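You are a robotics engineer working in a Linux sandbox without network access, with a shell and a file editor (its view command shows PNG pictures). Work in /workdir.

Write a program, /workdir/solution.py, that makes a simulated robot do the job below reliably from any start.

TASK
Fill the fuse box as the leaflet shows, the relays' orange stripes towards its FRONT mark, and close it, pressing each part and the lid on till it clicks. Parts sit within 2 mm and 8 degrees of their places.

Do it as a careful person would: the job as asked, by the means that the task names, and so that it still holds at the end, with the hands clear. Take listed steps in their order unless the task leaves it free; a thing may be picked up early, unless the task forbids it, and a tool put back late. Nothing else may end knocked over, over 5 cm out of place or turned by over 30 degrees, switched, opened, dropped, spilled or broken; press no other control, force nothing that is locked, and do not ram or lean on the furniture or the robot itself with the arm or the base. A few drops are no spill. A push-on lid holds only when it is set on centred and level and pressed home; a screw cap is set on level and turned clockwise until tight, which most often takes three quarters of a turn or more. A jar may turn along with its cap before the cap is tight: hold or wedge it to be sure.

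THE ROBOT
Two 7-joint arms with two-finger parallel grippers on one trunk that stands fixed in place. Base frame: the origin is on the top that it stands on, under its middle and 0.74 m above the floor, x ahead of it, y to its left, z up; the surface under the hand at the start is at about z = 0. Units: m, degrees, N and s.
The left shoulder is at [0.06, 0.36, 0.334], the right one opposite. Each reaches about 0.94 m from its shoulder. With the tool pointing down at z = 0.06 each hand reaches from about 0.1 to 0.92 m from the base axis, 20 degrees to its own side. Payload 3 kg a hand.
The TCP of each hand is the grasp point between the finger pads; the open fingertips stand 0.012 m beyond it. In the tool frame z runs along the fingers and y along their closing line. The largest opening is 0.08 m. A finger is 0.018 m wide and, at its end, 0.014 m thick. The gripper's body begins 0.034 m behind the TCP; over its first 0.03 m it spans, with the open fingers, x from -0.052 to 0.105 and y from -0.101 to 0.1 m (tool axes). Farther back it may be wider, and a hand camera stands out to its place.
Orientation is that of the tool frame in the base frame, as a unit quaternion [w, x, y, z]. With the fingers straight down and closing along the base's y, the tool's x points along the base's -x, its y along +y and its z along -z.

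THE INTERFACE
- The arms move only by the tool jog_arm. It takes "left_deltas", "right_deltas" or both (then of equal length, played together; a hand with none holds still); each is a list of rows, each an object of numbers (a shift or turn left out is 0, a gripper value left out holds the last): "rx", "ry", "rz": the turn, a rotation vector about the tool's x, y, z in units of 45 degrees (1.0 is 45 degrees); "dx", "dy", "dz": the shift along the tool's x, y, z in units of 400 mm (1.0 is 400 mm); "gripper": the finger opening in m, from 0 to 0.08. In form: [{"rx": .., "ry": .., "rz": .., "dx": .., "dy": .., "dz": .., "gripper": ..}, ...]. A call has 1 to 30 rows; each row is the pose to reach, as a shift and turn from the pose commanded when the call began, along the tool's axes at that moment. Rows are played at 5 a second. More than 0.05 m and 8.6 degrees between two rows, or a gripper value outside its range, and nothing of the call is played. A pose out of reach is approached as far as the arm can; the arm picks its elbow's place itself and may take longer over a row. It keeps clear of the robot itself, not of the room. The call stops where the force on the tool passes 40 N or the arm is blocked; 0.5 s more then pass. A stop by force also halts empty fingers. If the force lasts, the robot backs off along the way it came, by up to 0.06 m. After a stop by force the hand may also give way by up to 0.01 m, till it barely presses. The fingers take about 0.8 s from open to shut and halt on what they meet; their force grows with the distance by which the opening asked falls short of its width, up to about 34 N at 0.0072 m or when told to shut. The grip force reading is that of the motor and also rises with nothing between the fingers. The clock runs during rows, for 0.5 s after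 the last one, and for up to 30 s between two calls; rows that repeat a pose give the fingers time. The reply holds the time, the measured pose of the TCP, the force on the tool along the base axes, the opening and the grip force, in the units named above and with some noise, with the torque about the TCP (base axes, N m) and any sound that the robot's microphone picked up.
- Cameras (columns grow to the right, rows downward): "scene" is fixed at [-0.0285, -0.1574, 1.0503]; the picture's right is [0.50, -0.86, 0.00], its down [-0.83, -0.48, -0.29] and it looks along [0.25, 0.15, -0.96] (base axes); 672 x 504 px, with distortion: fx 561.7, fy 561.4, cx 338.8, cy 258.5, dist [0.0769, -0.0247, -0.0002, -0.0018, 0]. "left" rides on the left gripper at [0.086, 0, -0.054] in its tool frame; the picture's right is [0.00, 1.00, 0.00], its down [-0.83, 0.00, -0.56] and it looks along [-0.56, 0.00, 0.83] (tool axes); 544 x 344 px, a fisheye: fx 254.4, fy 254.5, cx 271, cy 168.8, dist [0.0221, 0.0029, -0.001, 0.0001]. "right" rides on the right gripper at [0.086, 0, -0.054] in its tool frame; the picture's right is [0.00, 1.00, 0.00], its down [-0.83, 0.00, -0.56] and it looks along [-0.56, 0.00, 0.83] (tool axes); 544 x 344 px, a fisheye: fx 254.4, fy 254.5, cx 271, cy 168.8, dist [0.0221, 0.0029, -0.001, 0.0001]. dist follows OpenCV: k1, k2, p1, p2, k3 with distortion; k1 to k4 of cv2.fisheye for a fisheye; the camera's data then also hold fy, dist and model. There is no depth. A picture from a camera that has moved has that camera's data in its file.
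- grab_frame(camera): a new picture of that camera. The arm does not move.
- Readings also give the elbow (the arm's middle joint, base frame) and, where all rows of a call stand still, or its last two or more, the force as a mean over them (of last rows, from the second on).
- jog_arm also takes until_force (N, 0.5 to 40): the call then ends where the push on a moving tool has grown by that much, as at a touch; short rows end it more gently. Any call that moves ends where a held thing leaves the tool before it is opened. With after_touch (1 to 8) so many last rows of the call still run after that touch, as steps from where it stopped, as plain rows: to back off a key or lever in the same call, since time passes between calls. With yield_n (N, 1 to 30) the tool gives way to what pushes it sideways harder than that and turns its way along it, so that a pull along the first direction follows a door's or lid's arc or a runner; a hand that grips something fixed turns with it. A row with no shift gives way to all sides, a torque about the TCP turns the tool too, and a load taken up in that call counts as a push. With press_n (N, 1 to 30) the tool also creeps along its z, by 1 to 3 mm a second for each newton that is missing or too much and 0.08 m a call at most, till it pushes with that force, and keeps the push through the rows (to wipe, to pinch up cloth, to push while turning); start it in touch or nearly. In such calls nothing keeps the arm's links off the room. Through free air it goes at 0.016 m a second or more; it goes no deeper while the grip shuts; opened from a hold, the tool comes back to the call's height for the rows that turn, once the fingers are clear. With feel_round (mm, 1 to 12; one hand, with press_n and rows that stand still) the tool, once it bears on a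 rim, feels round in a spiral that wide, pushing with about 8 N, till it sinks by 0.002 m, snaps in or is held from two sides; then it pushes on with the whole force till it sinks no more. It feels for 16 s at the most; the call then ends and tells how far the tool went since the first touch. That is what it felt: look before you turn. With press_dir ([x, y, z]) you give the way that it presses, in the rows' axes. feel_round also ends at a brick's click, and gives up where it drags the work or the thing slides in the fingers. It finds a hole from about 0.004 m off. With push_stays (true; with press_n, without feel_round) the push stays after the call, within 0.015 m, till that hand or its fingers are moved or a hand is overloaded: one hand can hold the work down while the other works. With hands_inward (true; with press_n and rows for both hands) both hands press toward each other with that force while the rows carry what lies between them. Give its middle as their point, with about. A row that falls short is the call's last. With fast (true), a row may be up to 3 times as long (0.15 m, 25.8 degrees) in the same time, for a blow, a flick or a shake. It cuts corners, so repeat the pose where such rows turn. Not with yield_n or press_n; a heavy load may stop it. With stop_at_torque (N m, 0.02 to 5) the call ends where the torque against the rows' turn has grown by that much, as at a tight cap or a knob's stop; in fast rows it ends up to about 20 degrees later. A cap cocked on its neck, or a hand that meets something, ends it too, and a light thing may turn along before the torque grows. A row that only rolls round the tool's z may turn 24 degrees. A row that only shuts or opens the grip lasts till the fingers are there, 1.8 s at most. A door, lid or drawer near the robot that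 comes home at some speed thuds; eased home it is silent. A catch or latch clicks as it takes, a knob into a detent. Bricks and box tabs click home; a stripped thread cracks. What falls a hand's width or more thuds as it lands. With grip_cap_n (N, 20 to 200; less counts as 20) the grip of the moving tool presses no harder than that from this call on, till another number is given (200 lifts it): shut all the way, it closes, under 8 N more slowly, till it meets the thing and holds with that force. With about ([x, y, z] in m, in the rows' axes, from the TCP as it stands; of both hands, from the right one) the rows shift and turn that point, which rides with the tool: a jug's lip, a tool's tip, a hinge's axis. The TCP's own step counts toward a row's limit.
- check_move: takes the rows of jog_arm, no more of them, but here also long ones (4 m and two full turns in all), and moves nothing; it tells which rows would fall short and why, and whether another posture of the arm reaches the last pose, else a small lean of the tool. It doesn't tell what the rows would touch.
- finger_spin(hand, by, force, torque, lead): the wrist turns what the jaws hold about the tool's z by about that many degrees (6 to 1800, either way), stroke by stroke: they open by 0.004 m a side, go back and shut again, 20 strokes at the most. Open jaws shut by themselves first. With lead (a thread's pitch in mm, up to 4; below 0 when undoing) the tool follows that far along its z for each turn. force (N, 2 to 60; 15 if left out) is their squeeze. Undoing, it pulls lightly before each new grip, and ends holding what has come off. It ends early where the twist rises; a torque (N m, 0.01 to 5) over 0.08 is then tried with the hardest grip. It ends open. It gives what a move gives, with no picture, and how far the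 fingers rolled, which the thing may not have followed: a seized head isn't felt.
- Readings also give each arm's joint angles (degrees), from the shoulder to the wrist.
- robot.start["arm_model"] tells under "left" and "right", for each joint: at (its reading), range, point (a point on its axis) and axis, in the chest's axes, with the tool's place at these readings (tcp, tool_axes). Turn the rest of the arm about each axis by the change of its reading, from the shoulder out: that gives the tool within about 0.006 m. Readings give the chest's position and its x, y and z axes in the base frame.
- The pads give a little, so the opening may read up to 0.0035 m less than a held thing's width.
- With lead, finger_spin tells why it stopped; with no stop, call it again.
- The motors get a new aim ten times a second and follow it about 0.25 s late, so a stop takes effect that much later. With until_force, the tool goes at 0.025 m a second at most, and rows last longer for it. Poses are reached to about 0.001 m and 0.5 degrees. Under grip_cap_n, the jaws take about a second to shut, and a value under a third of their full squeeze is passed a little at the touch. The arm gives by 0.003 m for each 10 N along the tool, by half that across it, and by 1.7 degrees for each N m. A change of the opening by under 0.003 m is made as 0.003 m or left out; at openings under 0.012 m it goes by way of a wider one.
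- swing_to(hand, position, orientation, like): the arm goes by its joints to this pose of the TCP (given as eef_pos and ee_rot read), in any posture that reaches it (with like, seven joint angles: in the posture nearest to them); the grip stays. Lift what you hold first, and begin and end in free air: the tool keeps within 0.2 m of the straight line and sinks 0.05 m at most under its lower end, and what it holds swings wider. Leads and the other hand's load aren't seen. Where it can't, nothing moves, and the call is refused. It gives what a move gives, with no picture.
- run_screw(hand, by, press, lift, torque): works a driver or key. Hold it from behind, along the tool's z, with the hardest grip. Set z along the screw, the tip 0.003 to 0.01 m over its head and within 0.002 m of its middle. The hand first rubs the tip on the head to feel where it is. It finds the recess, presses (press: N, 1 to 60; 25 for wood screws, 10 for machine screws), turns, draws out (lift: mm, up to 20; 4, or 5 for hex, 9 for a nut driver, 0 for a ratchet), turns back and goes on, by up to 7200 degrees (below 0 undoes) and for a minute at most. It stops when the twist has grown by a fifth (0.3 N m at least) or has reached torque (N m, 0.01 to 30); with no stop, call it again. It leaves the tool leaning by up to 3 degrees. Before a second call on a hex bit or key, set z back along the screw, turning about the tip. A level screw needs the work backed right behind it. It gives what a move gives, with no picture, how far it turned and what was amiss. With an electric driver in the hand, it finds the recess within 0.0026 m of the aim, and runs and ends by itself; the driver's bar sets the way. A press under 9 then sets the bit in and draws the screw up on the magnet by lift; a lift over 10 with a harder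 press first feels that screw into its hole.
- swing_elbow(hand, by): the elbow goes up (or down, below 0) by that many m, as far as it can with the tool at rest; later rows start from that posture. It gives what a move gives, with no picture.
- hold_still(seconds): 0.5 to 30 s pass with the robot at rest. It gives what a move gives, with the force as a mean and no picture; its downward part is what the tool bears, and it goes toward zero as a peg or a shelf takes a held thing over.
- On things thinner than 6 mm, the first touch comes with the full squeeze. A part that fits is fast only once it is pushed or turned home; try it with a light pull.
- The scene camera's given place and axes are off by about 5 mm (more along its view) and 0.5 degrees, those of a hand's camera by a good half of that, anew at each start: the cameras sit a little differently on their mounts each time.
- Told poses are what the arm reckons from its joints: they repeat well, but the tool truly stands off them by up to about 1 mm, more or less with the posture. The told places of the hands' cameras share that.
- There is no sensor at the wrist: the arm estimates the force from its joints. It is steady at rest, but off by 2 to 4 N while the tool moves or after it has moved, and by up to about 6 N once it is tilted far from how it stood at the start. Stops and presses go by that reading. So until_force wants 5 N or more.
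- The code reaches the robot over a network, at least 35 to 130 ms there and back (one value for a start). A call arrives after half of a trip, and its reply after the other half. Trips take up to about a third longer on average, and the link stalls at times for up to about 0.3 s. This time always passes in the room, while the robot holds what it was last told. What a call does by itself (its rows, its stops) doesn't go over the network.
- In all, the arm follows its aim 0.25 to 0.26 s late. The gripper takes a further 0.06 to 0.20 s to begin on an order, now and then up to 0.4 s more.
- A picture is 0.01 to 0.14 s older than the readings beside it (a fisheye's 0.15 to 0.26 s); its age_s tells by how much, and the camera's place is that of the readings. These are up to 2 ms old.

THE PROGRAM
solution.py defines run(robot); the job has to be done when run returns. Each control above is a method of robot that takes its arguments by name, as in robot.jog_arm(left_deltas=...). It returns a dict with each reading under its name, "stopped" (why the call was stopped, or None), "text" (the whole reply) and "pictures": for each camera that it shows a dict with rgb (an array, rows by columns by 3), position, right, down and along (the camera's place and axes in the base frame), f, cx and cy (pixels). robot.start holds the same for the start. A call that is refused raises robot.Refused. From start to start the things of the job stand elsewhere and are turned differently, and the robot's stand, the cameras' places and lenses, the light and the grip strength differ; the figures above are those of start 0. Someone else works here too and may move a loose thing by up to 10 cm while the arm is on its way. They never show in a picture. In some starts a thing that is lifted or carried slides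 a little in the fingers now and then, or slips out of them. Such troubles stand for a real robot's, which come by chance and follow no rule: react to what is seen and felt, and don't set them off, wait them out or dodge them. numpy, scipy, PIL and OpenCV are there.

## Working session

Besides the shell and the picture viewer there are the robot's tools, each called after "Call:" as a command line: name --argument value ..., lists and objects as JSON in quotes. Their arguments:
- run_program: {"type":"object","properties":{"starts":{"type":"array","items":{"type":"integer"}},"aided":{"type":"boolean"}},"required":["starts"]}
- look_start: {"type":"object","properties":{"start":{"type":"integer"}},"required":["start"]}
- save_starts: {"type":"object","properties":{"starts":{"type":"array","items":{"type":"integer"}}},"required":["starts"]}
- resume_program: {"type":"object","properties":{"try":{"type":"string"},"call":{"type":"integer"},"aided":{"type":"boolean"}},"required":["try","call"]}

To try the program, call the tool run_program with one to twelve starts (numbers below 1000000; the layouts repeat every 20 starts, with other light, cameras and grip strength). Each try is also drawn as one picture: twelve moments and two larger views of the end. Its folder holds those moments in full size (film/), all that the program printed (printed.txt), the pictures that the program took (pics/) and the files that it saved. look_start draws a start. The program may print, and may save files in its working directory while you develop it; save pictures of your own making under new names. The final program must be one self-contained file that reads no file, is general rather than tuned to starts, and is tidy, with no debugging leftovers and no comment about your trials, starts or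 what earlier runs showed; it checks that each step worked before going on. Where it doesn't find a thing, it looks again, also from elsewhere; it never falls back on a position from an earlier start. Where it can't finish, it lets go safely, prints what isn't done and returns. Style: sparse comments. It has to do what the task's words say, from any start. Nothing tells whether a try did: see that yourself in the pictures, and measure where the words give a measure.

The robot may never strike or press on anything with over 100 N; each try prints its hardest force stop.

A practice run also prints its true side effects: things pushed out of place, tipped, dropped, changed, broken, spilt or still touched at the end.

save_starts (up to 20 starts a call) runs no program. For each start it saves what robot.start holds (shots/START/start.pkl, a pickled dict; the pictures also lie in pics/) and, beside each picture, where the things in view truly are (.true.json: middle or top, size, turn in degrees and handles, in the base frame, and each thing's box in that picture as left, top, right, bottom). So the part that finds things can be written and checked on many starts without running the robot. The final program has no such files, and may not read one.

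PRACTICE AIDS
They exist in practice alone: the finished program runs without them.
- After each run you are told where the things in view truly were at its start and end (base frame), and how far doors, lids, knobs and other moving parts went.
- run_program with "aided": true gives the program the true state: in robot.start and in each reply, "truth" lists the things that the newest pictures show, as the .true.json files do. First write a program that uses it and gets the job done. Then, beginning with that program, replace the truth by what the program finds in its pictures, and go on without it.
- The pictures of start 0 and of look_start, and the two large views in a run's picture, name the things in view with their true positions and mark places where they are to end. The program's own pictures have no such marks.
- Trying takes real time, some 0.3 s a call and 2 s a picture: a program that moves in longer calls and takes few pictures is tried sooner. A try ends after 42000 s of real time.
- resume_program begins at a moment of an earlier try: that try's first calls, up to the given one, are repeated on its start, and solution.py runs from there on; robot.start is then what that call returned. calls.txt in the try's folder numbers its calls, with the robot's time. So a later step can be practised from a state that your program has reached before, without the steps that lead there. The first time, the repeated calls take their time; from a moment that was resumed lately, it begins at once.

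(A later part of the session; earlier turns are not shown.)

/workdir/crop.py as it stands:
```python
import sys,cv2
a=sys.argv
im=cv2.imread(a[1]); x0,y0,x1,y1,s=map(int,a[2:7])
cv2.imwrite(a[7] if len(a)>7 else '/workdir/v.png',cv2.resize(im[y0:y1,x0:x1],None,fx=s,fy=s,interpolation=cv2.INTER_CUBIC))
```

```bash
cd /workdir; python3 -c "
import cv2,numpy as np,pickle
ims=[cv2.imread(f'shots/{i}/pics/000_scene.png') for i in range(10,20)]
ims+= [ims[0]*0]*2
g=np.vstack([np.hstack(ims[i*3:i*3+3]) for i in range(4)])
cv2.imwrite('v.png',g)
import json
for i in range(0,20):
    s=pickle.load(open(f'shots/{i}/start.pkl','rb'))
    print(i, 'L',s['left_eef_pos'],s['left_ee_rot'],'R',s['right_eef_pos'],s['right_ee_rot'],'chest',s['chest position'],s['chest axes'][0], 'sh',s['arm_model']['left']['point'][0],s['arm_model']['right']['point'][0],'cam',s['pictures']['scene']['position'],s['pictures']['scene']['rgb'].shape,s['pictures']['left']['rgb'].shape,s['pictures']['left']['f'],s['pictures']['left']['model'])
    seen=set()
    for c in ['scene','left','right']:
      for x in json.load(open(f'shots/{i}/pics/000_{c}.true.json'))['things']:
        k=(x['name'],tuple(x.get('centre',[])))
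        if k in seen: continue
        seen.add(k)
        if x.get('tilt',1) or x['name']=='grey cube relay' or not ('relay' in x['name'] or 'fuse' in x['name']): print('     ',{a:b for a,b in x.items() if a not in('box','size')})
"
```

```text
0 L [0.5301, 0.1092, 0.3235] [0.001, 0.0, 1.0, 0.0] R [0.5402, -0.3955, 0.3662] [0.0, -0.001, 1.0, 0.0] chest [0.0, -0.0, 0.3339] [1.0, 0.0004, 0.0] sh [0.06, 0.36, 0.0] [0.06, -0.36, 0.0] cam [-0.0285 -0.1574  1.0503] (504, 672, 3) (344, 544, 3) 254.4 fisheye
      {'name': 'grey cube relay', 'centre': [0.367, 0.225, 0.031], 'yaw': -90.0, 'tilt': 0, 'foot_top_z': [0.014, 0.049]}
      {'name': 'green cartridge fuse', 'centre': [0.414, -0.212, 0.018], 'yaw': -162.0, 'tilt': 90, 'foot_top_z': [0.012, 0.024]}
      {'name': 'red cartridge fuse', 'centre': [0.396, -0.234, 0.018], 'yaw': -63.0, 'tilt': 90, 'foot_top_z': [0.012, 0.024]}
1 L [0.6335, 0.2027, 0.3018] [0.001, 0.0, 1.0, 0.0] R [0.5638, -0.3912, 0.2767] [0.0, 0.0, 1.0, 0.0] chest [0.0001, 0.0, 0.3339] [1.0, 0.0, 0.0] sh [0.06, 0.36, 0.0] [0.06, -0.36, 0.0] cam [ 0.0792 -0.011   1.0555] (504, 672, 3) (344, 544, 3) 254.4 fisheye
      {'name': 'grey cube relay', 'centre': [0.367, 0.225, 0.031], 'yaw': -90.0, 'tilt': 0, 'foot_top_z': [0.014, 0.049]}
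      {'name': 'blue micro relay', 'centre': [0.388, 0.186, 0.02], 'yaw': -52.0, 'tilt': 90, 'foot_top_z': [0.012, 0.027]}
      {'name': 'yellow blade fuse', 'centre': [0.254, -0.162, 0.015], 'yaw': -148.0, 'tilt': 90, 'foot_top_z': [0.012, 0.017]}
2 L [0.5322, 0.2837, 0.3009] [0.001, -0.002, 1.0, -0.001] R [0.4514, -0.1785, 0.3066] [-0.001, 0.001, 1.0, 0.001] chest [0.0, -0.0, 0.3341] [1.0, 0.0004, 0.0] sh [0.06, 0.36, 0.0] [0.06, -0.36, 0.0] cam [-0.0095 -0.008   1.0147] (504, 672, 3) (344, 544, 3) 254.4 fisheye
      {'name': 'grey cube relay', 'centre': [0.317, 0.275, 0.031], 'yaw': -90.0, 'tilt': 0, 'foot_top_z': [0.014, 0.049]}
      {'name': 'pink cartridge fuse', 'centre': [0.313, -0.109, 0.018], 'yaw': -3.0, 'tilt': 90, 'foot_top_z': [0.012, 0.024]}
      {'name': 'red blade fuse', 'centre': [0.271, -0.132, 0.015], 'yaw': 136.0, 'tilt': 90, 'foot_top_z': [0.012, 0.017]}
3 L [0.5501, 0.1144, 0.2741] [0.0, 0.001, 1.0, 0.0] R [0.5064, -0.2659, 0.357] [0.0, 0.0, 1.0, 0.0] chest [-0.0, -0.0, 0.3339] [1.0, 0.0, 0.0] sh [0.06, 0.36, 0.0] [0.06, -0.36, 0.0] cam [-0.1139 -0.1479  1.3069] (504, 672, 3) (344, 544, 3) 254.4 fisheye
      {'name': 'grey cube relay', 'centre': [0.367, 0.225, 0.031], 'yaw': -90.0, 'tilt': 0, 'foot_top_z': [0.014, 0.049]}
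      {'name': 'blue micro relay', 'centre': [0.382, 0.188, 0.02], 'yaw': 119.0, 'tilt': 90, 'foot_top_z': [0.012, 0.027]}
      {'name': 'blue micro relay', 'centre': [0.277, 0.186, 0.02], 'yaw': -153.0, 'tilt': 90, 'foot_top_z': [0.012, 0.027]}
      {'name': 'yellow blade fuse', 'centre': [0.224, -0.145, 0.015], 'yaw': 153.0, 'tilt': 90, 'foot_top_z': [0.012, 0.017]}
4 L [0.691, 0.0451, 0.2898] [0.0, -0.001, 1.0, 0.0] R [0.4629, -0.4464, 0.3005] [0.0, 0.0, 1.0, 0.0] chest [-0.0, 0.0, 0.334] [1.0, 0.0004, 0.0] sh [0.06, 0.36, 0.0] [0.06, -0.36, 0.0] cam [ 0.1089 -0.0797  1.0191] (504, 672, 3) (344, 544, 3) 254.4 fisheye
      {'name': 'grey cube relay', 'centre': [0.417, 0.175, 0.031], 'yaw': -90.0, 'tilt': 0, 'foot_top_z': [0.014, 0.049]}
      {'name': 'green cartridge fuse', 'centre': [0.464, -0.227, 0.018], 'yaw': -32.0, 'tilt': 90, 'foot_top_z': [0.012, 0.024]}
5 L [0.5052, 0.1185, 0.3659] [0.0, 0.0, 1.0, 0.0] R [0.6016, -0.331, 0.3142] [0.0, 0.0, 1.0, 0.0] chest [-0.0, 0.0, 0.3339] [1.0, 0.0004, 0.0] sh [0.06, 0.36, 0.0] [0.06, -0.36, 0.0] cam [0.0725 0.64   0.7156] (504, 672, 3) (344, 544, 3) 254.4 fisheye
      {'name': 'grey cube relay', 'centre': [0.367, 0.225, 0.031], 'yaw': -90.0, 'tilt': 0, 'foot_top_z': [0.014, 0.049]}
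6 L [0.611, 0.1546, 0.272] [0.0, 0.001, 1.0, 0.001] R [0.5402, -0.3548, 0.3311] [0.0, -0.001, 1.0, 0.0] chest [0.0001, 0.0, 0.334] [1.0, 0.0004, 0.0] sh [0.06, 0.36, 0.0] [0.06, -0.36, 0.0] cam [ 0.1469 -0.0512  1.0211] (504, 672, 3) (344, 544, 3) 254.4 fisheye
      {'name': 'grey cube relay', 'centre': [0.417, 0.225, 0.031], 'yaw': -90.0, 'tilt': 0, 'foot_top_z': [0.014, 0.049]}
      {'name': 'red cartridge fuse', 'centre': [0.451, -0.208, 0.018], 'yaw': 0.0, 'tilt': 90, 'foot_top_z': [0.012, 0.024]}
7 L [0.6349, 0.2679, 0.2696] [0.0, -0.001, 1.0, 0.0] R [0.5002, -0.2172, 0.3302] [0.001, 0.0, 1.0, 0.0] chest [-0.0001, -0.0001, 0.3338] [1.0, 0.0, 0.0] sh [0.06, 0.36, 0.0] [0.06, -0.36, 0.0] cam [0.0736 0.059  0.9954] (504, 672, 3) (344, 544, 3) 254.4 fisheye
      {'name': 'grey cube relay', 'centre': [0.417, 0.275, 0.031], 'yaw': -90.0, 'tilt': 0, 'foot_top_z': [0.014, 0.049]}
      {'name': 'green cartridge fuse', 'centre': [0.464, -0.123, 0.018], 'yaw': -72.0, 'tilt': 90, 'foot_top_z': [0.012, 0.024]}
      {'name': 'pink cartridge fuse', 'centre': [0.412, -0.108, 0.018], 'yaw': -33.0, 'tilt': 90, 'foot_top_z': [0.012, 0.024]}
8 L [0.5458, 0.1248, 0.2663] [0.0, 0.0, 1.0, 0.0] R [0.6095, -0.3395, 0.3553] [0.0, 0.0, 1.0, 0.0] chest [-0.0, -0.0001, 0.334] [1.0, 0.0, 0.0] sh [0.06, 0.36, 0.0] [0.06, -0.36, 0.0] cam [0.0868 0.7663 0.5237] (504, 672, 3) (344, 544, 3) 254.4 fisheye
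      {'name': 'grey cube relay', 'centre': [0.367, 0.225, 0.031], 'yaw': -90.0, 'tilt': 0, 'foot_top_z': [0.014, 0.049]}
      {'name': 'blue blade fuse', 'centre': [0.311, -0.237, 0.024], 'yaw': 54.0, 'tilt': 1, 'foot_top_z': [0.014, 0.033]}
9 L [0.6047, 0.132, 0.2906] [0.0, 0.0, 1.0, 0.0] R [0.4297, -0.3242, 0.3505] [0.0, 0.0, 1.0, 0.0] chest [0.0001, -0.0002, 0.334] [1.0, 0.0, 0.0] sh [0.06, 0.36, 0.0] [0.06, -0.36, 0.0] cam [0.1246 0.7125 0.4854] (504, 672, 3) (344, 544, 3) 254.4 fisheye
      {'name': 'grey cube relay', 'centre': [0.367, 0.225, 0.031], 'yaw': -90.0, 'tilt': 0, 'foot_top_z': [0.014, 0.049]}
      {'name': 'orange blade fuse', 'centre': [0.332, -0.294, 0.009], 'yaw': -93.0, 'tilt': 180, 'foot_top_z': [0.0, 0.019]}
10 L [0.5057, 0.257, 0.3621] [0.0, 0.001, 1.0, 0.0] R [0.5582, -0.1586, 0.3645] [-0.001, 0.0, 1.0, 0.0] chest [-0.0, 0.0, 0.3339] [1.0, 0.0, 0.0] sh [0.06, 0.36, 0.0] [0.06, -0.36, 0.0] cam [-0.0372  0.6392  0.7391] (504, 672, 3) (344, 544, 3) 254.4 fisheye
      {'name': 'grey cube relay', 'centre': [0.417, 0.325, 0.031], 'yaw': -90.0, 'tilt': 0, 'foot_top_z': [0.014, 0.049]}
      {'name': 'pink cartridge fuse', 'centre': [0.414, -0.052, 0.018], 'yaw': -69.0, 'tilt': 90, 'foot_top_z': [0.012, 0.024]}
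11 L [0.6624, 0.1647, 0.3263] [0.0, 0.0, 1.0, 0.0] R [0.4756, -0.2997, 0.3527] [0.0, 0.0, 1.0, 0.0] chest [0.0, -0.0, 0.3339] [1.0, 0.0, 0.0] sh [0.06, 0.36, 0.0] [0.06, -0.36, 0.0] cam [0.1578 0.7587 0.4199] (504, 672, 3) (344, 544, 3) 254.4 fisheye
      {'name': 'grey cube relay', 'centre': [0.417, 0.225, 0.031], 'yaw': -90.0, 'tilt': 0, 'foot_top_z': [0.014, 0.049]}
      {'name': 'blue cartridge fuse', 'centre': [0.437, -0.279, 0.018], 'yaw': 91.0, 'tilt': 90, 'foot_top_z': [0.012, 0.024]}
12 L [0.6336, 0.1575, 0.3204] [0.0, -0.001, 1.0, 0.0] R [0.5286, -0.3449, 0.3294] [0.001, -0.001, 1.0, 0.0] chest [0.0, 0.0, 0.3339] [1.0, 0.0004, 0.0] sh [0.06, 0.36, 0.0] [0.06, -0.36, 0.0] cam [ 0.0531 -0.0402  0.9855] (504, 672, 3) (344, 544, 3) 254.4 fisheye
      {'name': 'grey cube relay', 'centre': [0.417, 0.225, 0.031], 'yaw': -90.0, 'tilt': 0, 'foot_top_z': [0.014, 0.049]}
      {'name': 'blue blade fuse', 'centre': [0.291, -0.216, 0.015], 'yaw': 180.0, 'tilt': 90, 'foot_top_z': [0.012, 0.017]}
      {'name': 'yellow blade fuse', 'centre': [0.303, -0.161, 0.015], 'yaw': 160.0, 'tilt': 90, 'foot_top_z': [0.012, 0.017]}
13 L [0.5908, 0.1832, 0.3518] [0.0, 0.0, 1.0, 0.0] R [0.4384, -0.2804, 0.3286] [0.0, 0.0, 1.0, 0.0] chest [-0.0002, -0.0002, 0.3341] [1.0, 0.0, 0.0] sh [0.06, 0.36, 0.0] [0.06, -0.36, 0.0] cam [-0.0993  0.011   0.8873] (504, 672, 3) (344, 544, 3) 254.4 fisheye
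      {'name': 'grey cube relay', 'centre': [0.367, 0.225, 0.031], 'yaw': -90.0, 'tilt': 0, 'foot_top_z': [0.014, 0.049]}
      {'name': 'blue cartridge fuse', 'centre': [0.363, -0.254, 0.018], 'yaw': -5.0, 'tilt': 90, 'foot_top_z': [0.012, 0.024]}
      {'name': 'yellow blade fuse', 'centre': [0.199, -0.162, 0.015], 'yaw': 149.0, 'tilt': 90, 'foot_top_z': [0.012, 0.017]}
14 L [0.6377, 0.1407, 0.2618] [0.0, 0.0, 1.0, 0.0] R [0.4019, -0.3545, 0.3654] [0.0, 0.0, 1.0, 0.0] chest [-0.0, 0.0, 0.3339] [1.0, 0.0004, 0.0] sh [0.06, 0.36, 0.0] [0.06, -0.36, 0.0] cam [ 0.0633 -0.0776  0.983 ] (504, 672, 3) (344, 544, 3) 254.4 fisheye
      {'name': 'grey cube relay', 'centre': [0.417, 0.175, 0.031], 'yaw': -90.0, 'tilt': 0, 'foot_top_z': [0.014, 0.049]}
15 L [0.6244, 0.1383, 0.3479] [0.0, 0.0, 1.0, 0.0] R [0.5034, -0.2457, 0.2808] [0.0, 0.001, 1.0, 0.0] chest [0.0001, 0.0, 0.334] [1.0, 0.0, 0.0] sh [0.06, 0.36, 0.0] [0.06, -0.36, 0.0] cam [-0.0906 -0.1176  1.3185] (504, 672, 3) (344, 544, 3) 254.4 fisheye
      {'name': 'grey cube relay', 'centre': [0.347, 0.231, 0.031], 'yaw': 8.0, 'tilt': 2, 'foot_top_z': [0.013, 0.049]}
16 L [0.5613, 0.3246, 0.3157] [0.0, 0.0, 1.0, 0.0] R [0.5999, -0.1899, 0.3196] [0.0, 0.0, 1.0, 0.0] chest [0.0001, 0.0001, 0.334] [1.0, 0.0, 0.0] sh [0.06, 0.36, 0.0] [0.06, -0.36, 0.0] cam [0.1197 0.0611 1.0123] (504, 672, 3) (344, 544, 3) 254.4 fisheye
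      {'name': 'grey cube relay', 'centre': [0.417, 0.275, 0.031], 'yaw': -90.0, 'tilt': 0, 'foot_top_z': [0.014, 0.049]}
      {'name': 'blue micro relay', 'centre': [0.405, 0.234, 0.02], 'yaw': -14.0, 'tilt': 90, 'foot_top_z': [0.012, 0.027]}
      {'name': 'blue blade fuse', 'centre': [0.292, -0.168, 0.015], 'yaw': -112.0, 'tilt': 90, 'foot_top_z': [0.012, 0.017]}
      {'name': 'red blade fuse', 'centre': [0.304, -0.222, 0.015], 'yaw': 3.0, 'tilt': 90, 'foot_top_z': [0.012, 0.017]}
17 L [0.555, 0.0747, 0.2645] [0.0, 0.0, 1.0, -0.001] R [0.4634, -0.4722, 0.3412] [0.0, 0.0, 1.0, 0.0] chest [0.0001, 0.0001, 0.3339] [1.0, 0.0004, 0.0] sh [0.06, 0.36, 0.0] [0.06, -0.36, 0.0] cam [0.1467 0.5693 0.6622] (504, 672, 3) (344, 544, 3) 254.4 fisheye
      {'name': 'grey cube relay', 'centre': [0.367, 0.175, 0.031], 'yaw': -90.0, 'tilt': 0, 'foot_top_z': [0.014, 0.049]}
      {'name': 'pink cartridge fuse', 'centre': [0.362, -0.235, 0.018], 'yaw': 11.0, 'tilt': 90, 'foot_top_z': [0.012, 0.024]}
18 L [0.5255, 0.355, 0.2766] [-0.001, 0.0, 1.0, 0.0] R [0.6691, -0.1598, 0.3584] [-0.001, 0.0, 1.0, 0.0] chest [0.0001, 0.0, 0.3339] [1.0, 0.0, 0.0] sh [0.06, 0.36, 0.0] [0.06, -0.36, 0.0] cam [-0.0568  0.8408  0.3235] (504, 672, 3) (344, 544, 3) 254.4 fisheye
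      {'name': 'grey cube relay', 'centre': [0.417, 0.325, 0.031], 'yaw': -90.0, 'tilt': 0, 'foot_top_z': [0.014, 0.049]}
      {'name': 'orange blade fuse', 'centre': [0.368, -0.197, 0.009], 'yaw': -150.0, 'tilt': 180, 'foot_top_z': [0.0, 0.019]}
19 L [0.4851, -0.0068, 0.3369] [0.0, 0.0, 1.0, 0.0] R [0.3999, -0.5068, 0.3466] [0.0, -0.001, 1.0, 0.0] chest [0.0, -0.0001, 0.3342] [1.0, 0.0004, 0.0] sh [0.06, 0.36, 0.0] [0.06, -0.36, 0.0] cam [-0.3049  0.4266  0.3968] (504, 672, 3) (344, 544, 3) 254.4 fisheye
      {'name': 'grey cube relay', 'centre': [0.367, 0.125, 0.031], 'yaw': -90.0, 'tilt': 0, 'foot_top_z': [0.014, 0.049]}
      {'name': 'blue blade fuse', 'centre': [0.25, -0.344, 0.015], 'yaw': 150.0, 'tilt': 90, 'foot_top_z': [0.012, 0.017]}
      {'name': 'red blade fuse', 'centre': [0.23, -0.418, 0.003], 'yaw': 115.0, 'tilt': 90, 'foot_top_z': [0.0, 0.005]}
```

View /workdir/v.png

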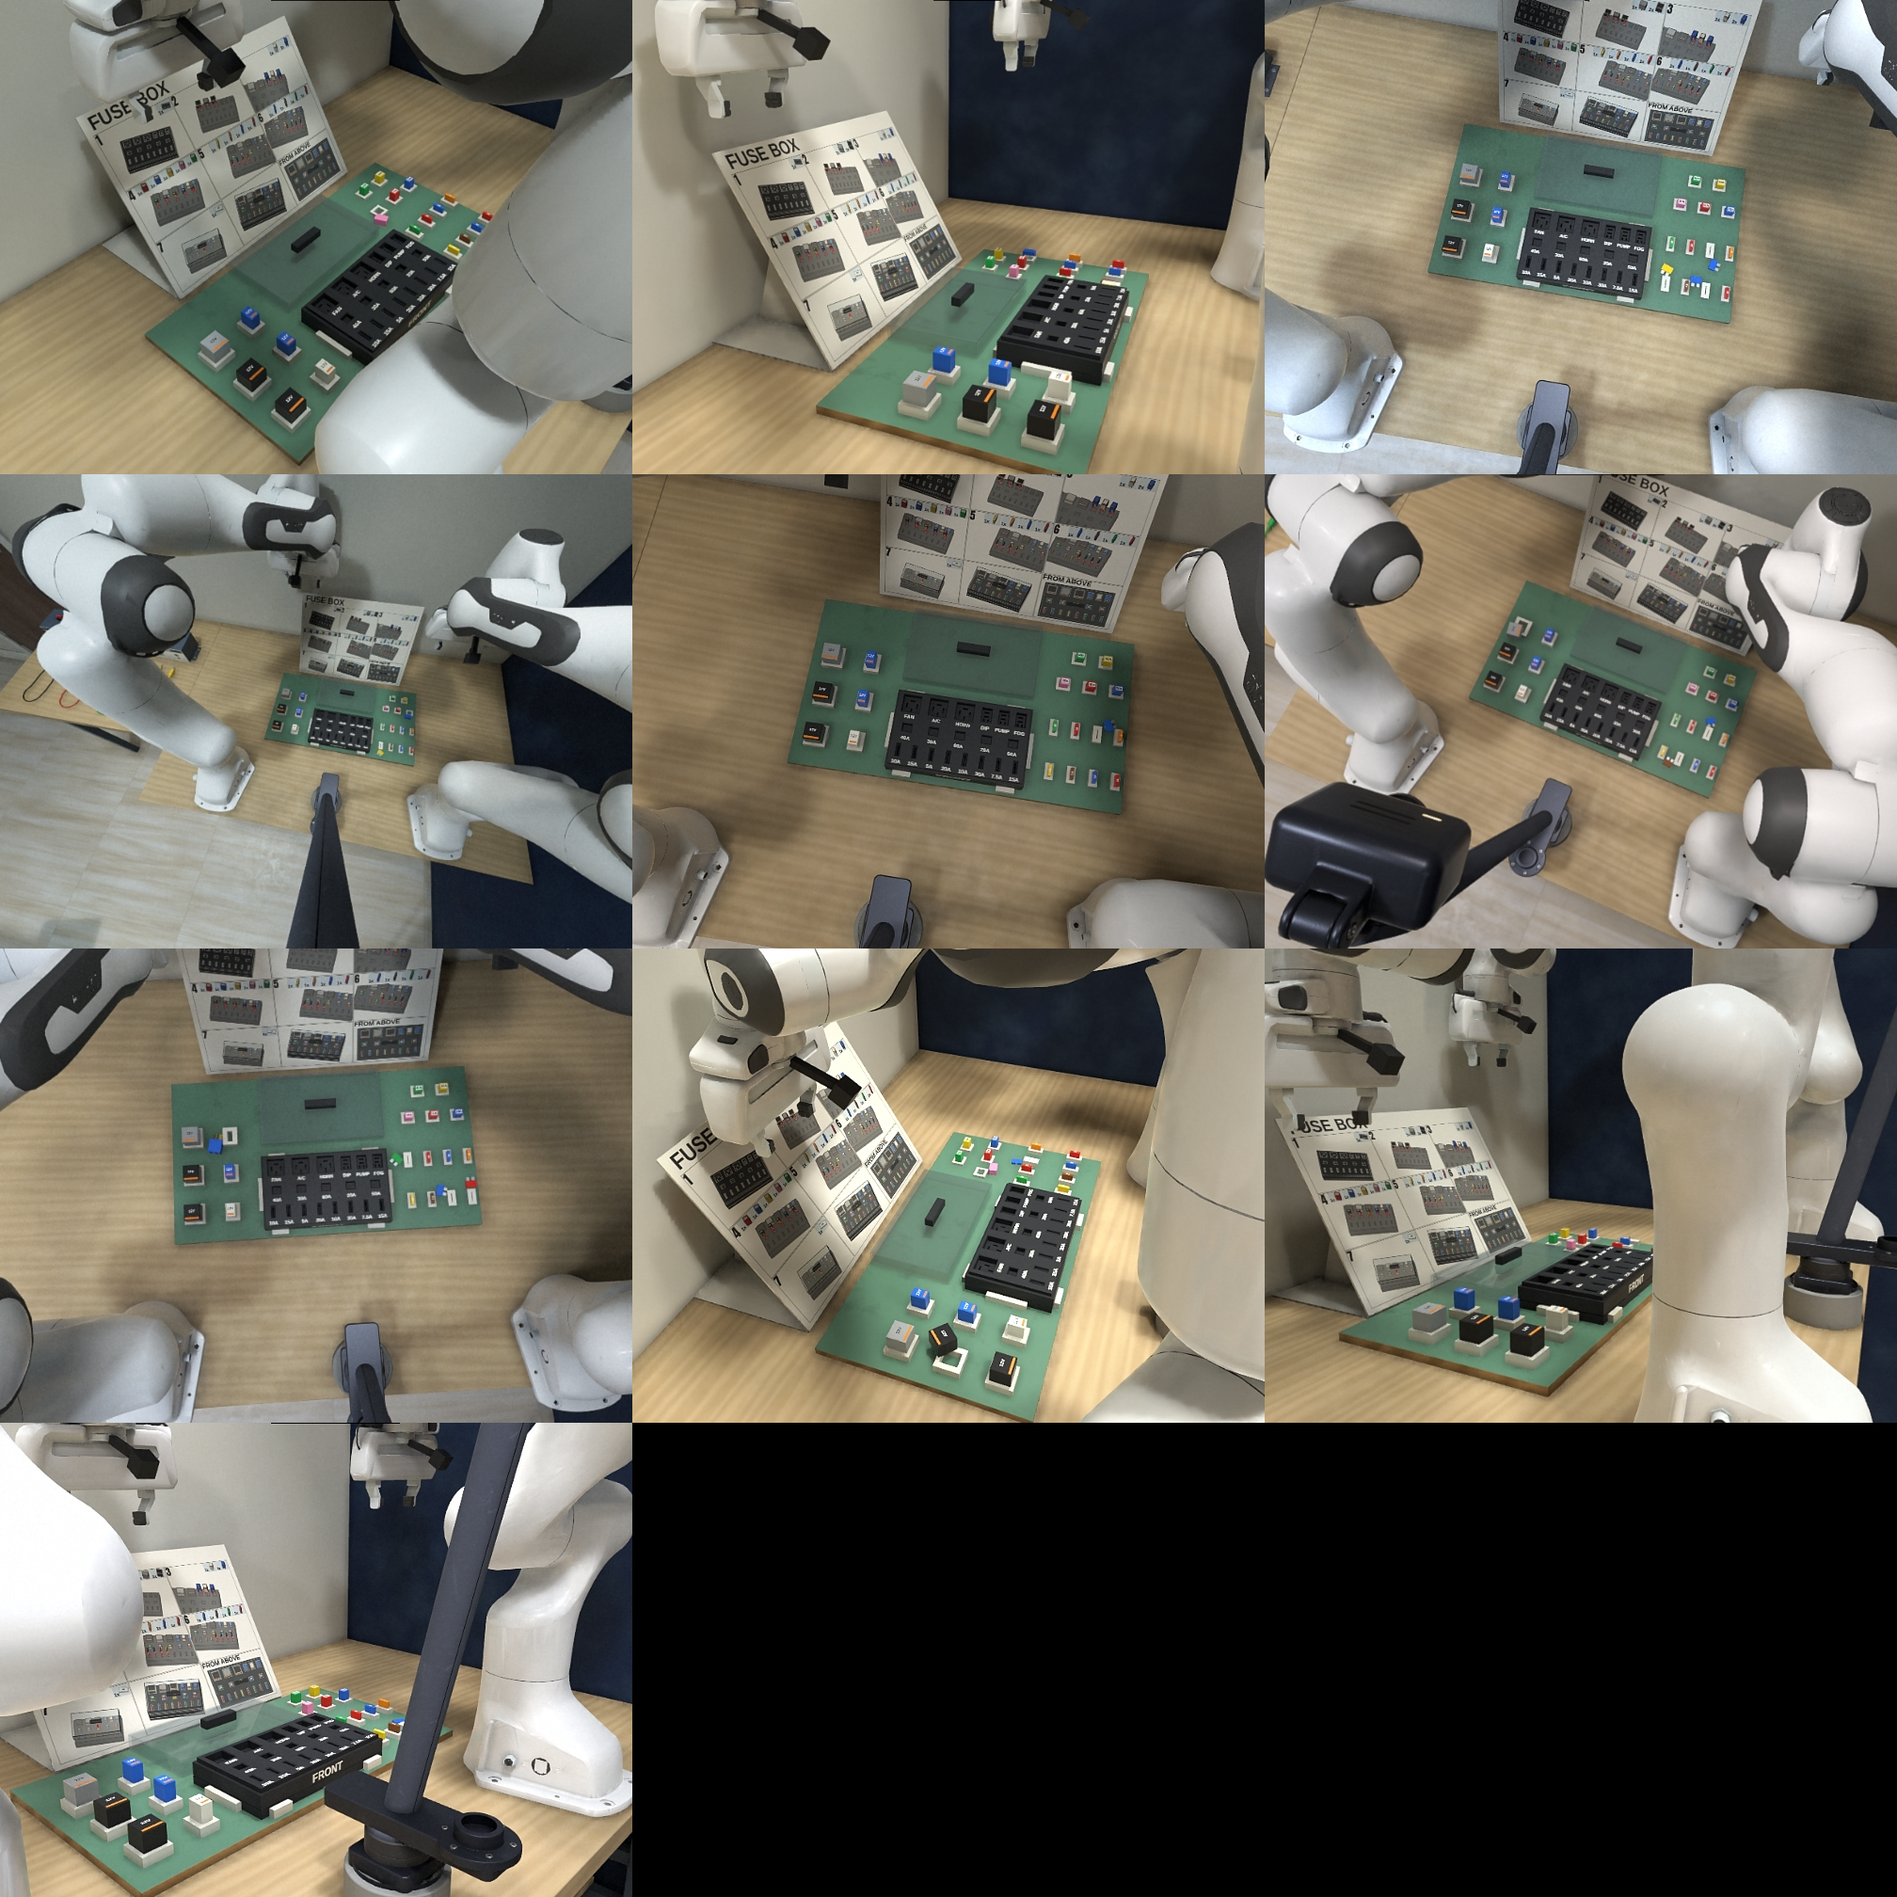

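Call:
look_start --start 17

```text
time_s: 0.0
left_eef_pos: [0.555, 0.0747, 0.2645]
left_ee_rot: [0.0, 0.0, 1.0, -0.001]
left_wrist_force: [0.0, 0.0, 0.0]
left_wrist_torque: [0.0, 0.0, 0.0]
left_gripper_width: 0.08
left_finger_force: 0.0
left_joint angles: [30.2, 8.1, -0.2, 118.6, 0.1, 53.3, 29.8]
left_elbow: [0.169, 0.2969, 0.635]
right_eef_pos: [0.4634, -0.4722, 0.3412]
right_ee_rot: [0.0, 0.0, 1.0, 0.0]
right_wrist_force: [0.0, 0.0, 0.0]
right_wrist_torque: [0.0, 0.0, 0.0]
right_gripper_width: 0.08
right_finger_force: 0.0
right_joint angles: [-15.8, -22.8, 0.2, 141.1, 0.1, 61.8, -15.6]
right_elbow: [0.015, -0.347, 0.657]
chest position: [0.0001, 0.0001, 0.3339]
chest axes: [[1.0, 0.0004, 0.0], [-0.0004, 1.0, 0.0], [0.0, 0.0, 1.0]]
pictures: runs/003_start17/pics/000_scene.png, runs/003_start17/pics/000_right.png, runs/003_start17/pics/000_left.png
```

```bash
cd /workdir; python3 crop.py shots/17/pics/000_scene.png 170 170 520 504 4; python3 - <<'E'
import json,pickle
for i in range(20):
    s=pickle.load(open(f'shots/{i}/start.pkl','rb'))
    names=set()
    for c in ['scene','left','right']:
        j=json.load(open(f'shots/{i}/pics/000_{c}.true.json'))
        for x in j['things']:
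            names.add((x['name'],tuple(x['centre'])))
    p=s['pictures']
    print(i,len(names),list(j.keys()),p['scene']['f'],p['scene']['model'],p['left']['f'],p['left']['cx'],p['left']['cy'],p['left']['dist'],p['right']['f'],p['right']['cx'],p['right']['cy'],p['left']['position']-s['left_eef_pos'],p['left']['along'])
E
```

```text
0 16 ['time_s', 'things'] 561.7 radial 254.4 271.0 168.8 [ 0.0221  0.0029 -0.001   0.0001] 254.4 271.0 168.8 [-0.0863 -0.0007  0.0544] [ 0.5645 -0.0014 -0.8255]
1 16 ['time_s', 'things'] 626.1 radial 254.4 271.0 168.8 [ 0.0221  0.0029 -0.001   0.0001] 254.4 271.0 168.8 [-0.0858  0.0005  0.0548] [ 0.5621 -0.0011 -0.8271]
2 16 ['time_s', 'things'] 548.5 radial 254.4 271.0 168.8 [ 0.0221  0.0029 -0.001   0.0001] 254.4 271.0 168.8 [-0.0857  0.      0.0545] [ 0.564  -0.001  -0.8258]
3 16 ['time_s', 'things'] 675.6 radial 254.4 271.0 168.8 [ 0.0221  0.0029 -0.001   0.0001] 254.4 271.0 168.8 [-0.0864  0.0004  0.055 ] [ 5.618e-01 -5.000e-04 -8.273e-01]
4 16 ['time_s', 'things'] 644.7 radial 254.4 271.0 168.8 [ 0.0221  0.0029 -0.001   0.0001] 254.4 271.0 168.8 [-0.0856  0.      0.0547] [ 5.627e-01  4.000e-04 -8.267e-01]
5 16 ['time_s', 'things'] 603.5 radial 254.4 271.0 168.8 [ 0.0221  0.0029 -0.001   0.0001] 254.4 271.0 168.8 [-0.0864 -0.0004  0.0547] [ 0.5621  0.001  -0.8271]
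6 16 ['time_s', 'things'] 606.5 radial 254.4 271.0 168.8 [ 0.0221  0.0029 -0.001   0.0001] 254.4 271.0 168.8 [-0.0864  0.0002  0.0548] [ 0.5622  0.0019 -0.827 ]
7 16 ['time_s', 'things'] 582.7 radial 254.4 271.0 168.8 [ 0.0221  0.0029 -0.001   0.0001] 254.4 271.0 168.8 [-0.0851  0.0004  0.053 ] [ 0.5613  0.001  -0.8276]
8 16 ['time_s', 'things'] 646.1 radial 254.4 271.0 168.8 [ 0.0221  0.0029 -0.001   0.0001] 254.4 271.0 168.8 [-0.086   0.0004  0.0545] [ 5.632e-01 -3.000e-04 -8.263e-01]
9 16 ['time_s', 'things'] 606.3 radial 254.4 271.0 168.8 [ 0.0221  0.0029 -0.001   0.0001] 254.4 271.0 168.8 [-0.0853 -0.0003  0.0548] [ 0.5624  0.0026 -0.8269]
10 16 ['time_s', 'things'] 675.6 radial 254.4 271.0 168.8 [ 0.0221  0.0029 -0.001   0.0001] 254.4 271.0 168.8 [-8.66e-02  1.00e-04  5.44e-02] [ 5.634e-01 -3.000e-04 -8.262e-01]
11 16 ['time_s', 'things'] 660.4 radial 254.4 271.0 168.8 [ 0.0221  0.0029 -0.001   0.0001] 254.4 271.0 168.8 [-0.0866  0.0005  0.0546] [ 5.600e-01  6.000e-04 -8.285e-01]
12 16 ['time_s', 'things'] 585.6 radial 254.4 271.0 168.8 [ 0.0221  0.0029 -0.001   0.0001] 254.4 271.0 168.8 [-0.0853 -0.0005  0.0547] [ 0.563   0.0014 -0.8264]
13 16 ['time_s', 'things'] 263.9 radial 254.4 271.0 168.8 [ 0.0221  0.0029 -0.001   0.0001] 254.4 271.0 168.8 [-0.0864 -0.0003  0.0548] [ 5.621e-01 -1.000e-04 -8.271e-01]
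14 16 ['time_s', 'things'] 638.2 radial 254.4 271.0 168.8 [ 0.0221  0.0029 -0.001   0.0001] 254.4 271.0 168.8 [-0.0861  0.0003  0.0544] [ 0.5636  0.     -0.8261]
15 16 ['time_s', 'things'] 675.6 radial 254.4 271.0 168.8 [ 0.0221  0.0029 -0.001   0.0001] 254.4 271.0 168.8 [-0.0866  0.0005  0.0548] [ 0.5623 -0.0019 -0.827 ]
16 16 ['time_s', 'things'] 599.4 radial 254.4 271.0 168.8 [ 0.0221  0.0029 -0.001   0.0001] 254.4 271.0 168.8 [-0.0861  0.0006  0.0546] [ 5.616e-01 -3.000e-04 -8.274e-01]
17 16 ['time_s', 'things'] 595.8 radial 254.4 271.0 168.8 [ 0.0221  0.0029 -0.001   0.0001] 254.4 271.0 168.8 [-0.0867  0.0005  0.0548] [ 0.5612 -0.0022 -0.8277]
18 16 ['time_s', 'things'] 626.6 radial 254.4 271.0 168.8 [ 0.0221  0.0029 -0.001   0.0001] 254.4 271.0 168.8 [-0.086  -0.0005  0.0548] [ 5.618e-01  8.000e-04 -8.273e-01]
19 16 ['time_s', 'things'] 675.6 radial 254.4 271.0 168.8 [ 0.0221  0.0029 -0.001   0.0001] 254.4 271.0 168.8 [-0.0865 -0.0004  0.0546] [ 5.628e-01  2.000e-04 -8.266e-01]
```

View /workdir/v.png

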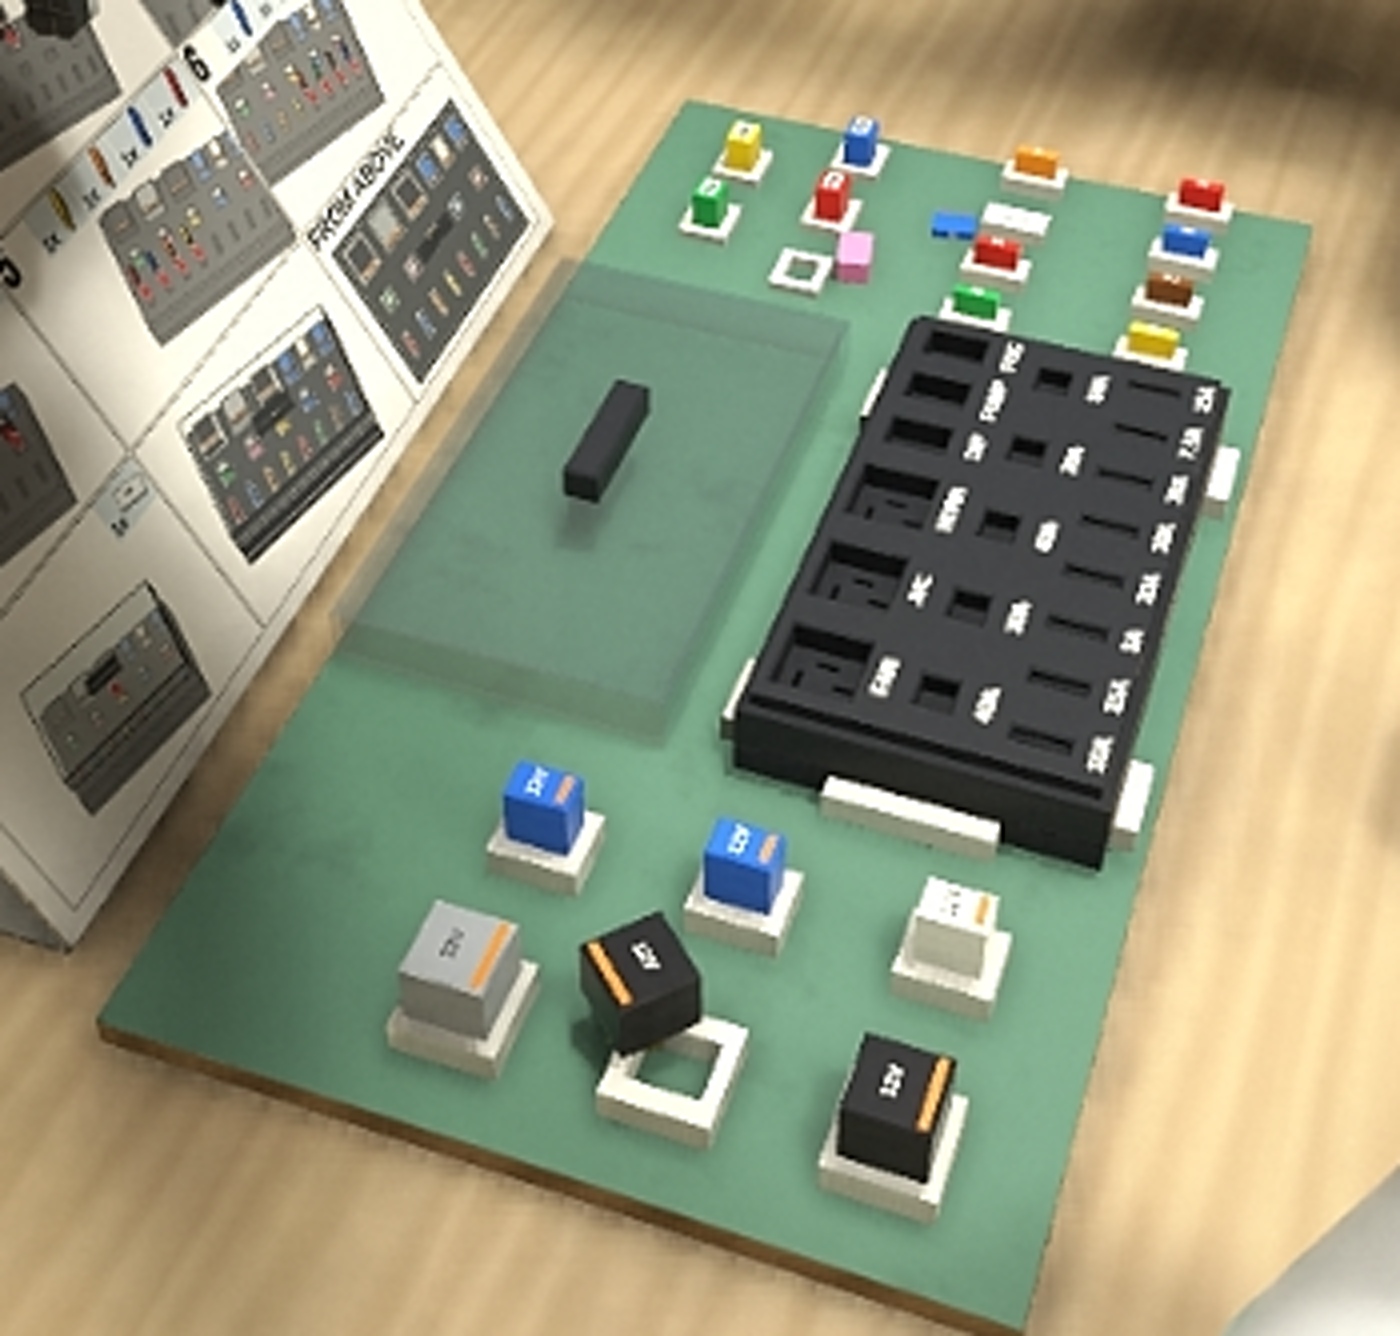

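View /workdir/runs/003_start17/pics/000_scene.png

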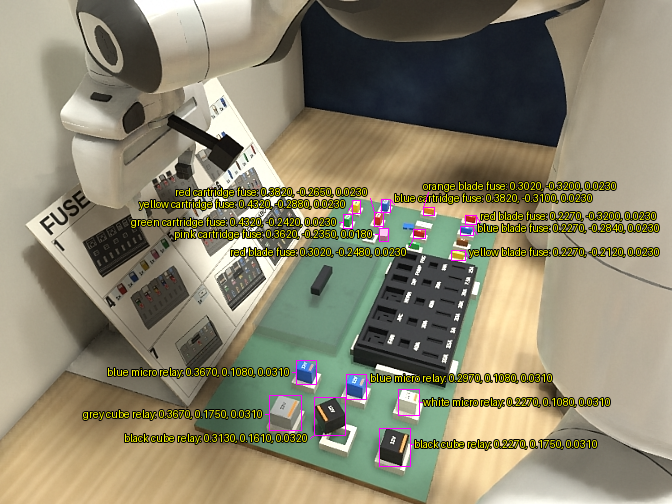

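```bash
cd /workdir; mkdir -p dev; cat > dev/base.py <<'E'
import numpy as np, pickle, time
from scipy.spatial.transform import Rotation as Rot
DOWN=np.diag([-1.,1.,-1.])
def rz(d): return Rot.from_euler('z',d,degrees=True).as_matrix()
def ry(d): return Rot.from_euler('y',d,degrees=True).as_matrix()
def rx(d): return Rot.from_euler('x',d,degrees=True).as_matrix()
def qm(q): return Rot.from_quat([q[1],q[2],q[3],q[0]]).as_matrix()
class Bot:
    def __init__(s,robot):
        s.r=robot; s.last=robot.start; s.log=[]
    def pose(s,h): return np.array(s.last[h+'_eef_pos']),qm(s.last[h+'_ee_rot'])
    def rows(s,h,p,R=None,g=None,step=0.04,hold=0):
        p0,R0=s.pose(h)
        if R is None: R=R0
        d=R0.T@(np.array(p)-p0); w=Rot.from_matrix(R0.T@R).as_rotvec(degrees=True)
        n=max(1,int(np.ceil(max(np.linalg.norm(d)/step,np.linalg.norm(w)/8))))
        rows=[]
        for i in list(range(1,n+1))+[n]*hold:
            a=d*i/n/0.4; b=w*i/n/45
            r=dict(dx=a[0],dy=a[1],dz=a[2],rx=b[0],ry=b[1],rz=b[2])
            r={k:float(v) for k,v in r.items()}
            if g is not None: r['gripper']=float(g)
            rows.append(r)
        return rows
    def go(s,h,p,R=None,g=None,step=0.04,hold=0,show=False,**kw):
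        s.last=s.r.jog_arm(**{h+'_deltas':s.rows(h,p,R,g,step,hold)},**kw)
        P,Q=s.pose(h)
        print(h,'go',np.round(p,4),'->',P,'F',s.last[h+'_wrist_force'],'w',s.last[h+'_gripper_width'],s.last[h+'_finger_force'],'t',s.last['time_s'],s.last['stopped'],s.last.get('sound'),'J',s.last[h+'_joint angles'])
        if show: print(s.last['text'],list(s.last.keys()))
        return s.last
    def look(s,c,tag=''):
        r=s.r.grab_frame(camera=c)
        s.log.append(dict(tag=tag,cam=c,pic=r['pictures'][c],state={k:v for k,v in r.items() if k!='pictures'}))
        return r
    def save(s): pickle.dump(s.log,open('log.pkl','wb'))
E
cat dev/base.py > solution.py; cat >> solution.py <<'E'
def run(robot):
    b=Bot(robot)
    print(list(robot.start.keys()))
    b.go('left',[0.40,0.25,0.33],DOWN,show=True)
    b.go('right',[0.36,-0.10,0.33],DOWN)
    r=b.look('right','a'); print(r['text'],list(r.keys()),r.get('truth'))
    b.go('right',[0.44,-0.13,0.12],ry(-20)@DOWN); b.look('right','leaf')
    b.go('right',[0.44,-0.02,0.12],ry(-20)@DOWN); b.look('right','leaf')
    b.go('right',[0.48,-0.02,0.19],ry(-20)@DOWN); b.look('right','leaf')
    b.go('right',[0.48,-0.13,0.19],ry(-20)@DOWN); b.look('right','leaf')
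    b.go('right',[0.30,0.0,0.2],DOWN); b.look('right','box')
    b.go('right',[0.27,0.0,0.1],DOWN); b.look('right','box')
    b.go('right',[0.30,0.0,0.1],ry(30)@DOWN); b.look('right','box')
    b.go('right',[0.30,-0.21,0.12],DOWN); b.look('right','fuses')
    b.go('right',[0.30,-0.21,0.06],DOWN); b.look('right','fuses')
    b.go('right',[0.40,-0.21,0.06],DOWN,g=0.03); b.look('right','fuses')
    b.go('right',[0.40,-0.21,0.06],DOWN,g=0.0,hold=3); b.look('right','fuses')
    b.go('right',[0.35,-0.3,0.2],DOWN,g=0.08)
    b.go('left',[0.30,0.19,0.12],DOWN); b.look('left','relays')
    b.go('left',[0.30,0.19,0.08],DOWN); b.look('left','relays')
    b.go('left',[0.38,0.0,0.12],DOWN); b.look('left','lid')
    b.look('scene')
    b.save()
E
```

```text
(no output)
```

Call:
run_program --starts '[0]' --aided true

```text
start 0: the program ran to its end; ended at 30 s after 33 calls; force stops 0; side effects: none; picture: runs/004_start0/film.png
truly, at the start (base frame, m): black cube relay middle [0.297, 0.225, 0.031], turned -90.0 degrees; grey cube relay middle [0.367, 0.225, 0.031], turned -90.0 degrees; black cube relay middle [0.227, 0.225, 0.031], turned -90.0 degrees; blue micro relay middle [0.367, 0.158, 0.031], turned -90.0 degrees; white micro relay middle [0.227, 0.158, 0.031], turned -90.0 degrees; blue micro relay middle [0.297, 0.158, 0.031], turned -90.0 degrees; green cartridge fuse middle [0.414, -0.212, 0.018], turned -162.0 degrees; pink cartridge fuse middle [0.382, -0.17, 0.023], turned -90.0 degrees; yellow cartridge fuse middle [0.432, -0.238, 0.023], turned -90.0 degrees; blue cartridge fuse middle [0.382, -0.26, 0.023], turned -90.0 degrees; red cartridge fuse middle [0.396, -0.234, 0.018], turned -63.0 degrees; red blade fuse middle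 [0.302, -0.198, 0.023], turned -90.0 degrees; blue blade fuse middle [0.227, -0.234, 0.023], turned -90.0 degrees; orange blade fuse middle [0.302, -0.27, 0.023], turned -90.0 degrees; yellow blade fuse middle [0.227, -0.162, 0.023], turned -90.0 degrees; red blade fuse middle [0.227, -0.27, 0.023], turned -90.0 degrees
truly, at the end (base frame, m): black cube relay middle [0.297, 0.225, 0.031], turned -90.0 degrees; grey cube relay middle [0.367, 0.225, 0.031], turned -90.0 degrees; black cube relay middle [0.227, 0.225, 0.031], turned -90.0 degrees; blue micro relay middle [0.367, 0.158, 0.031], turned -90.0 degrees; white micro relay middle [0.227, 0.158, 0.031], turned -90.0 degrees; blue micro relay middle [0.297, 0.158, 0.031], turned -90.0 degrees; green cartridge fuse middle [0.414, -0.212, 0.018], turned -162.0 degrees; pink cartridge fuse middle [0.382, -0.17, 0.023], turned -90.0 degrees; yellow cartridge fuse middle [0.432, -0.238, 0.023], turned -90.0 degrees; blue cartridge fuse middle [0.382, -0.26, 0.023], turned -90.0 degrees; red cartridge fuse middle [0.396, -0.234, 0.018], turned -63.0 degrees; red blade fuse middle [0.302, -0.198, 0.023], turned -90.0 degrees; blue blade fuse middle [0.227, -0.234, 0.023], turned -90.0 degrees; orange blade fuse middle [0.302, -0.27, 0.023], turned -90.0 degrees; yellow blade fuse middle [0.227, -0.162, 0.023], turned -90.0 degrees; red blade fuse middle [0.227, -0.27, 0.023], turned -90.0 degrees
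.019, 0.019], 'yaw': -90.0, 'tilt': 0, 'foot_top_z': [0.014, 0.032]}, {'name': 'red blade fuse', 'centre': [0.227, -0.27, 0.023], 'size': [0.005, 0.019, 0.019], 'yaw': -90.0, 'tilt': 0, 'foot_top_z': [0.014, 0.032]}]
right go [ 0.44 -0.13  0.12] -> [ 0.4398 -0.1306  0.1203] F [0.6, -0.7, 1.0] w 0.08 0.0 t 6.5 None None J [-14.0, 8.5, 38.3, 150.5, -72.5, 13.6, 93.2]
right go [ 0.44 -0.02  0.12] -> [ 0.4396 -0.0198  0.1193] F [-1.4, -1.1, -0.9] w 0.08 0.0 t 7.8 None None J [-2.5, 18.9, 42.0, 138.1, -67.6, 26.3, 97.9]
right go [ 0.48 -0.02  0.19] -> [ 0.4809 -0.02    0.1907] F [-1.4, -1.1, -0.4] w 0.08 0.1 t 9.1 None None J [-10.4, 11.0, 49.2, 135.9, -46.5, 28.3, 77.1]
right go [ 0.48 -0.13  0.19] -> [ 0.4798 -0.1306  0.1896] F [-0.4, 0.5, 0.1] w 0.08 0.1 t 10.5 None None J [-19.1, -3.0, 46.6, 151.0, -29.1, 14.9, 54.8]
right go [0.3 0.  0.2] -> [2.992e-01 2.000e-04 1.997e-01] F [-1.7, -1.2, 0.6] w 0.08 0.1 t 12.4 None None J [8.0, -10.9, 49.7, 148.8, 13.0, 39.0, 47.2]
right go [0.27 0.   0.1 ] -> [0.271  0.0003 0.1004] F [-1.1, 0.0, 1.7] w 0.08 0.1 t 13.7 None None J [8.2, 10.4, 47.4, 152.3, -20.3, 21.8, 73.8]
right go [0.3 0.  0.1] -> [ 3.006e-01 -3.000e-04  1.000e-01] F [-2.9, -0.4, 0.7] w 0.08 0.0 t 15.1 None None J [-9.0, 28.0, 55.8, 137.0, -1.2, 47.5, 48.9]
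right go [ 0.3  -0.21  0.12] -> [ 0.2996 -0.2086  0.1199] F [0.6, 0.2, 2.3] w 0.08 0.0 t 17.8 None None J [-11.9, -25.4, 60.4, 173.6, 49.8, 28.9, -0.2]
right go [ 0.3  -0.21  0.06] -> [ 0.3003 -0.2102  0.0606] F [-2.0, 1.1, 0.3] w 0.08 0.0 t 19.7 None None J [-47.5, -33.9, 104.2, 166.8, 83.9, 32.8, -23.5]
right go [ 0.4  -0.21  0.06] -> [ 0.4005 -0.2109  0.0603] F [-2.4, -0.4, 1.7] w 0.0304 0.1 t 21.0 None None J [-71.0, -41.5, 110.2, 152.7, 77.1, 39.9, -28.1]
right go [ 0.4  -0.21  0.06] -> [ 0.4    -0.2101  0.0595] F [-1.0, -1.2, 0.5] w 0.0 24.1 t 23.2 None None J [-71.0, -41.4, 110.4, 152.7, 77.5, 39.6, -28.7]
right go [ 0.35 -0.3   0.2 ] -> [ 0.3483 -0.2999  0.2003] F [-1.8, -1.9, 0.5] w 0.08 0.0 t 24.9 None None J [-37.1, -55.1, 59.5, 169.0, 54.4, 60.7, -26.8]
left go [0.3  0.19 0.12] -> [0.2997 0.1907 0.1198] F [0.9, -1.0, 1.9] w 0.08 0.1 t 27.1 None None J [4.3, -17.7, 41.1, 173.8, 31.4, 22.8, 14.6]
left go [0.3  0.19 0.08] -> [0.3005 0.1897 0.0811] F [-0.8, -0.4, 2.1] w 0.08 0.0 t 28.0 None None J [-6.2, -4.2, 47.4, 173.6, 18.0, 9.8, 23.2]
left go [0.38 0.   0.12] -> [ 3.802e-01 -2.000e-04  1.198e-01] F [-1.0, 1.0, 0.6] w 0.08 0.1 t 29.9 None None J [1.8, 16.1, 44.1, 140.1, -22.7, 30.3, 64.6]
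```

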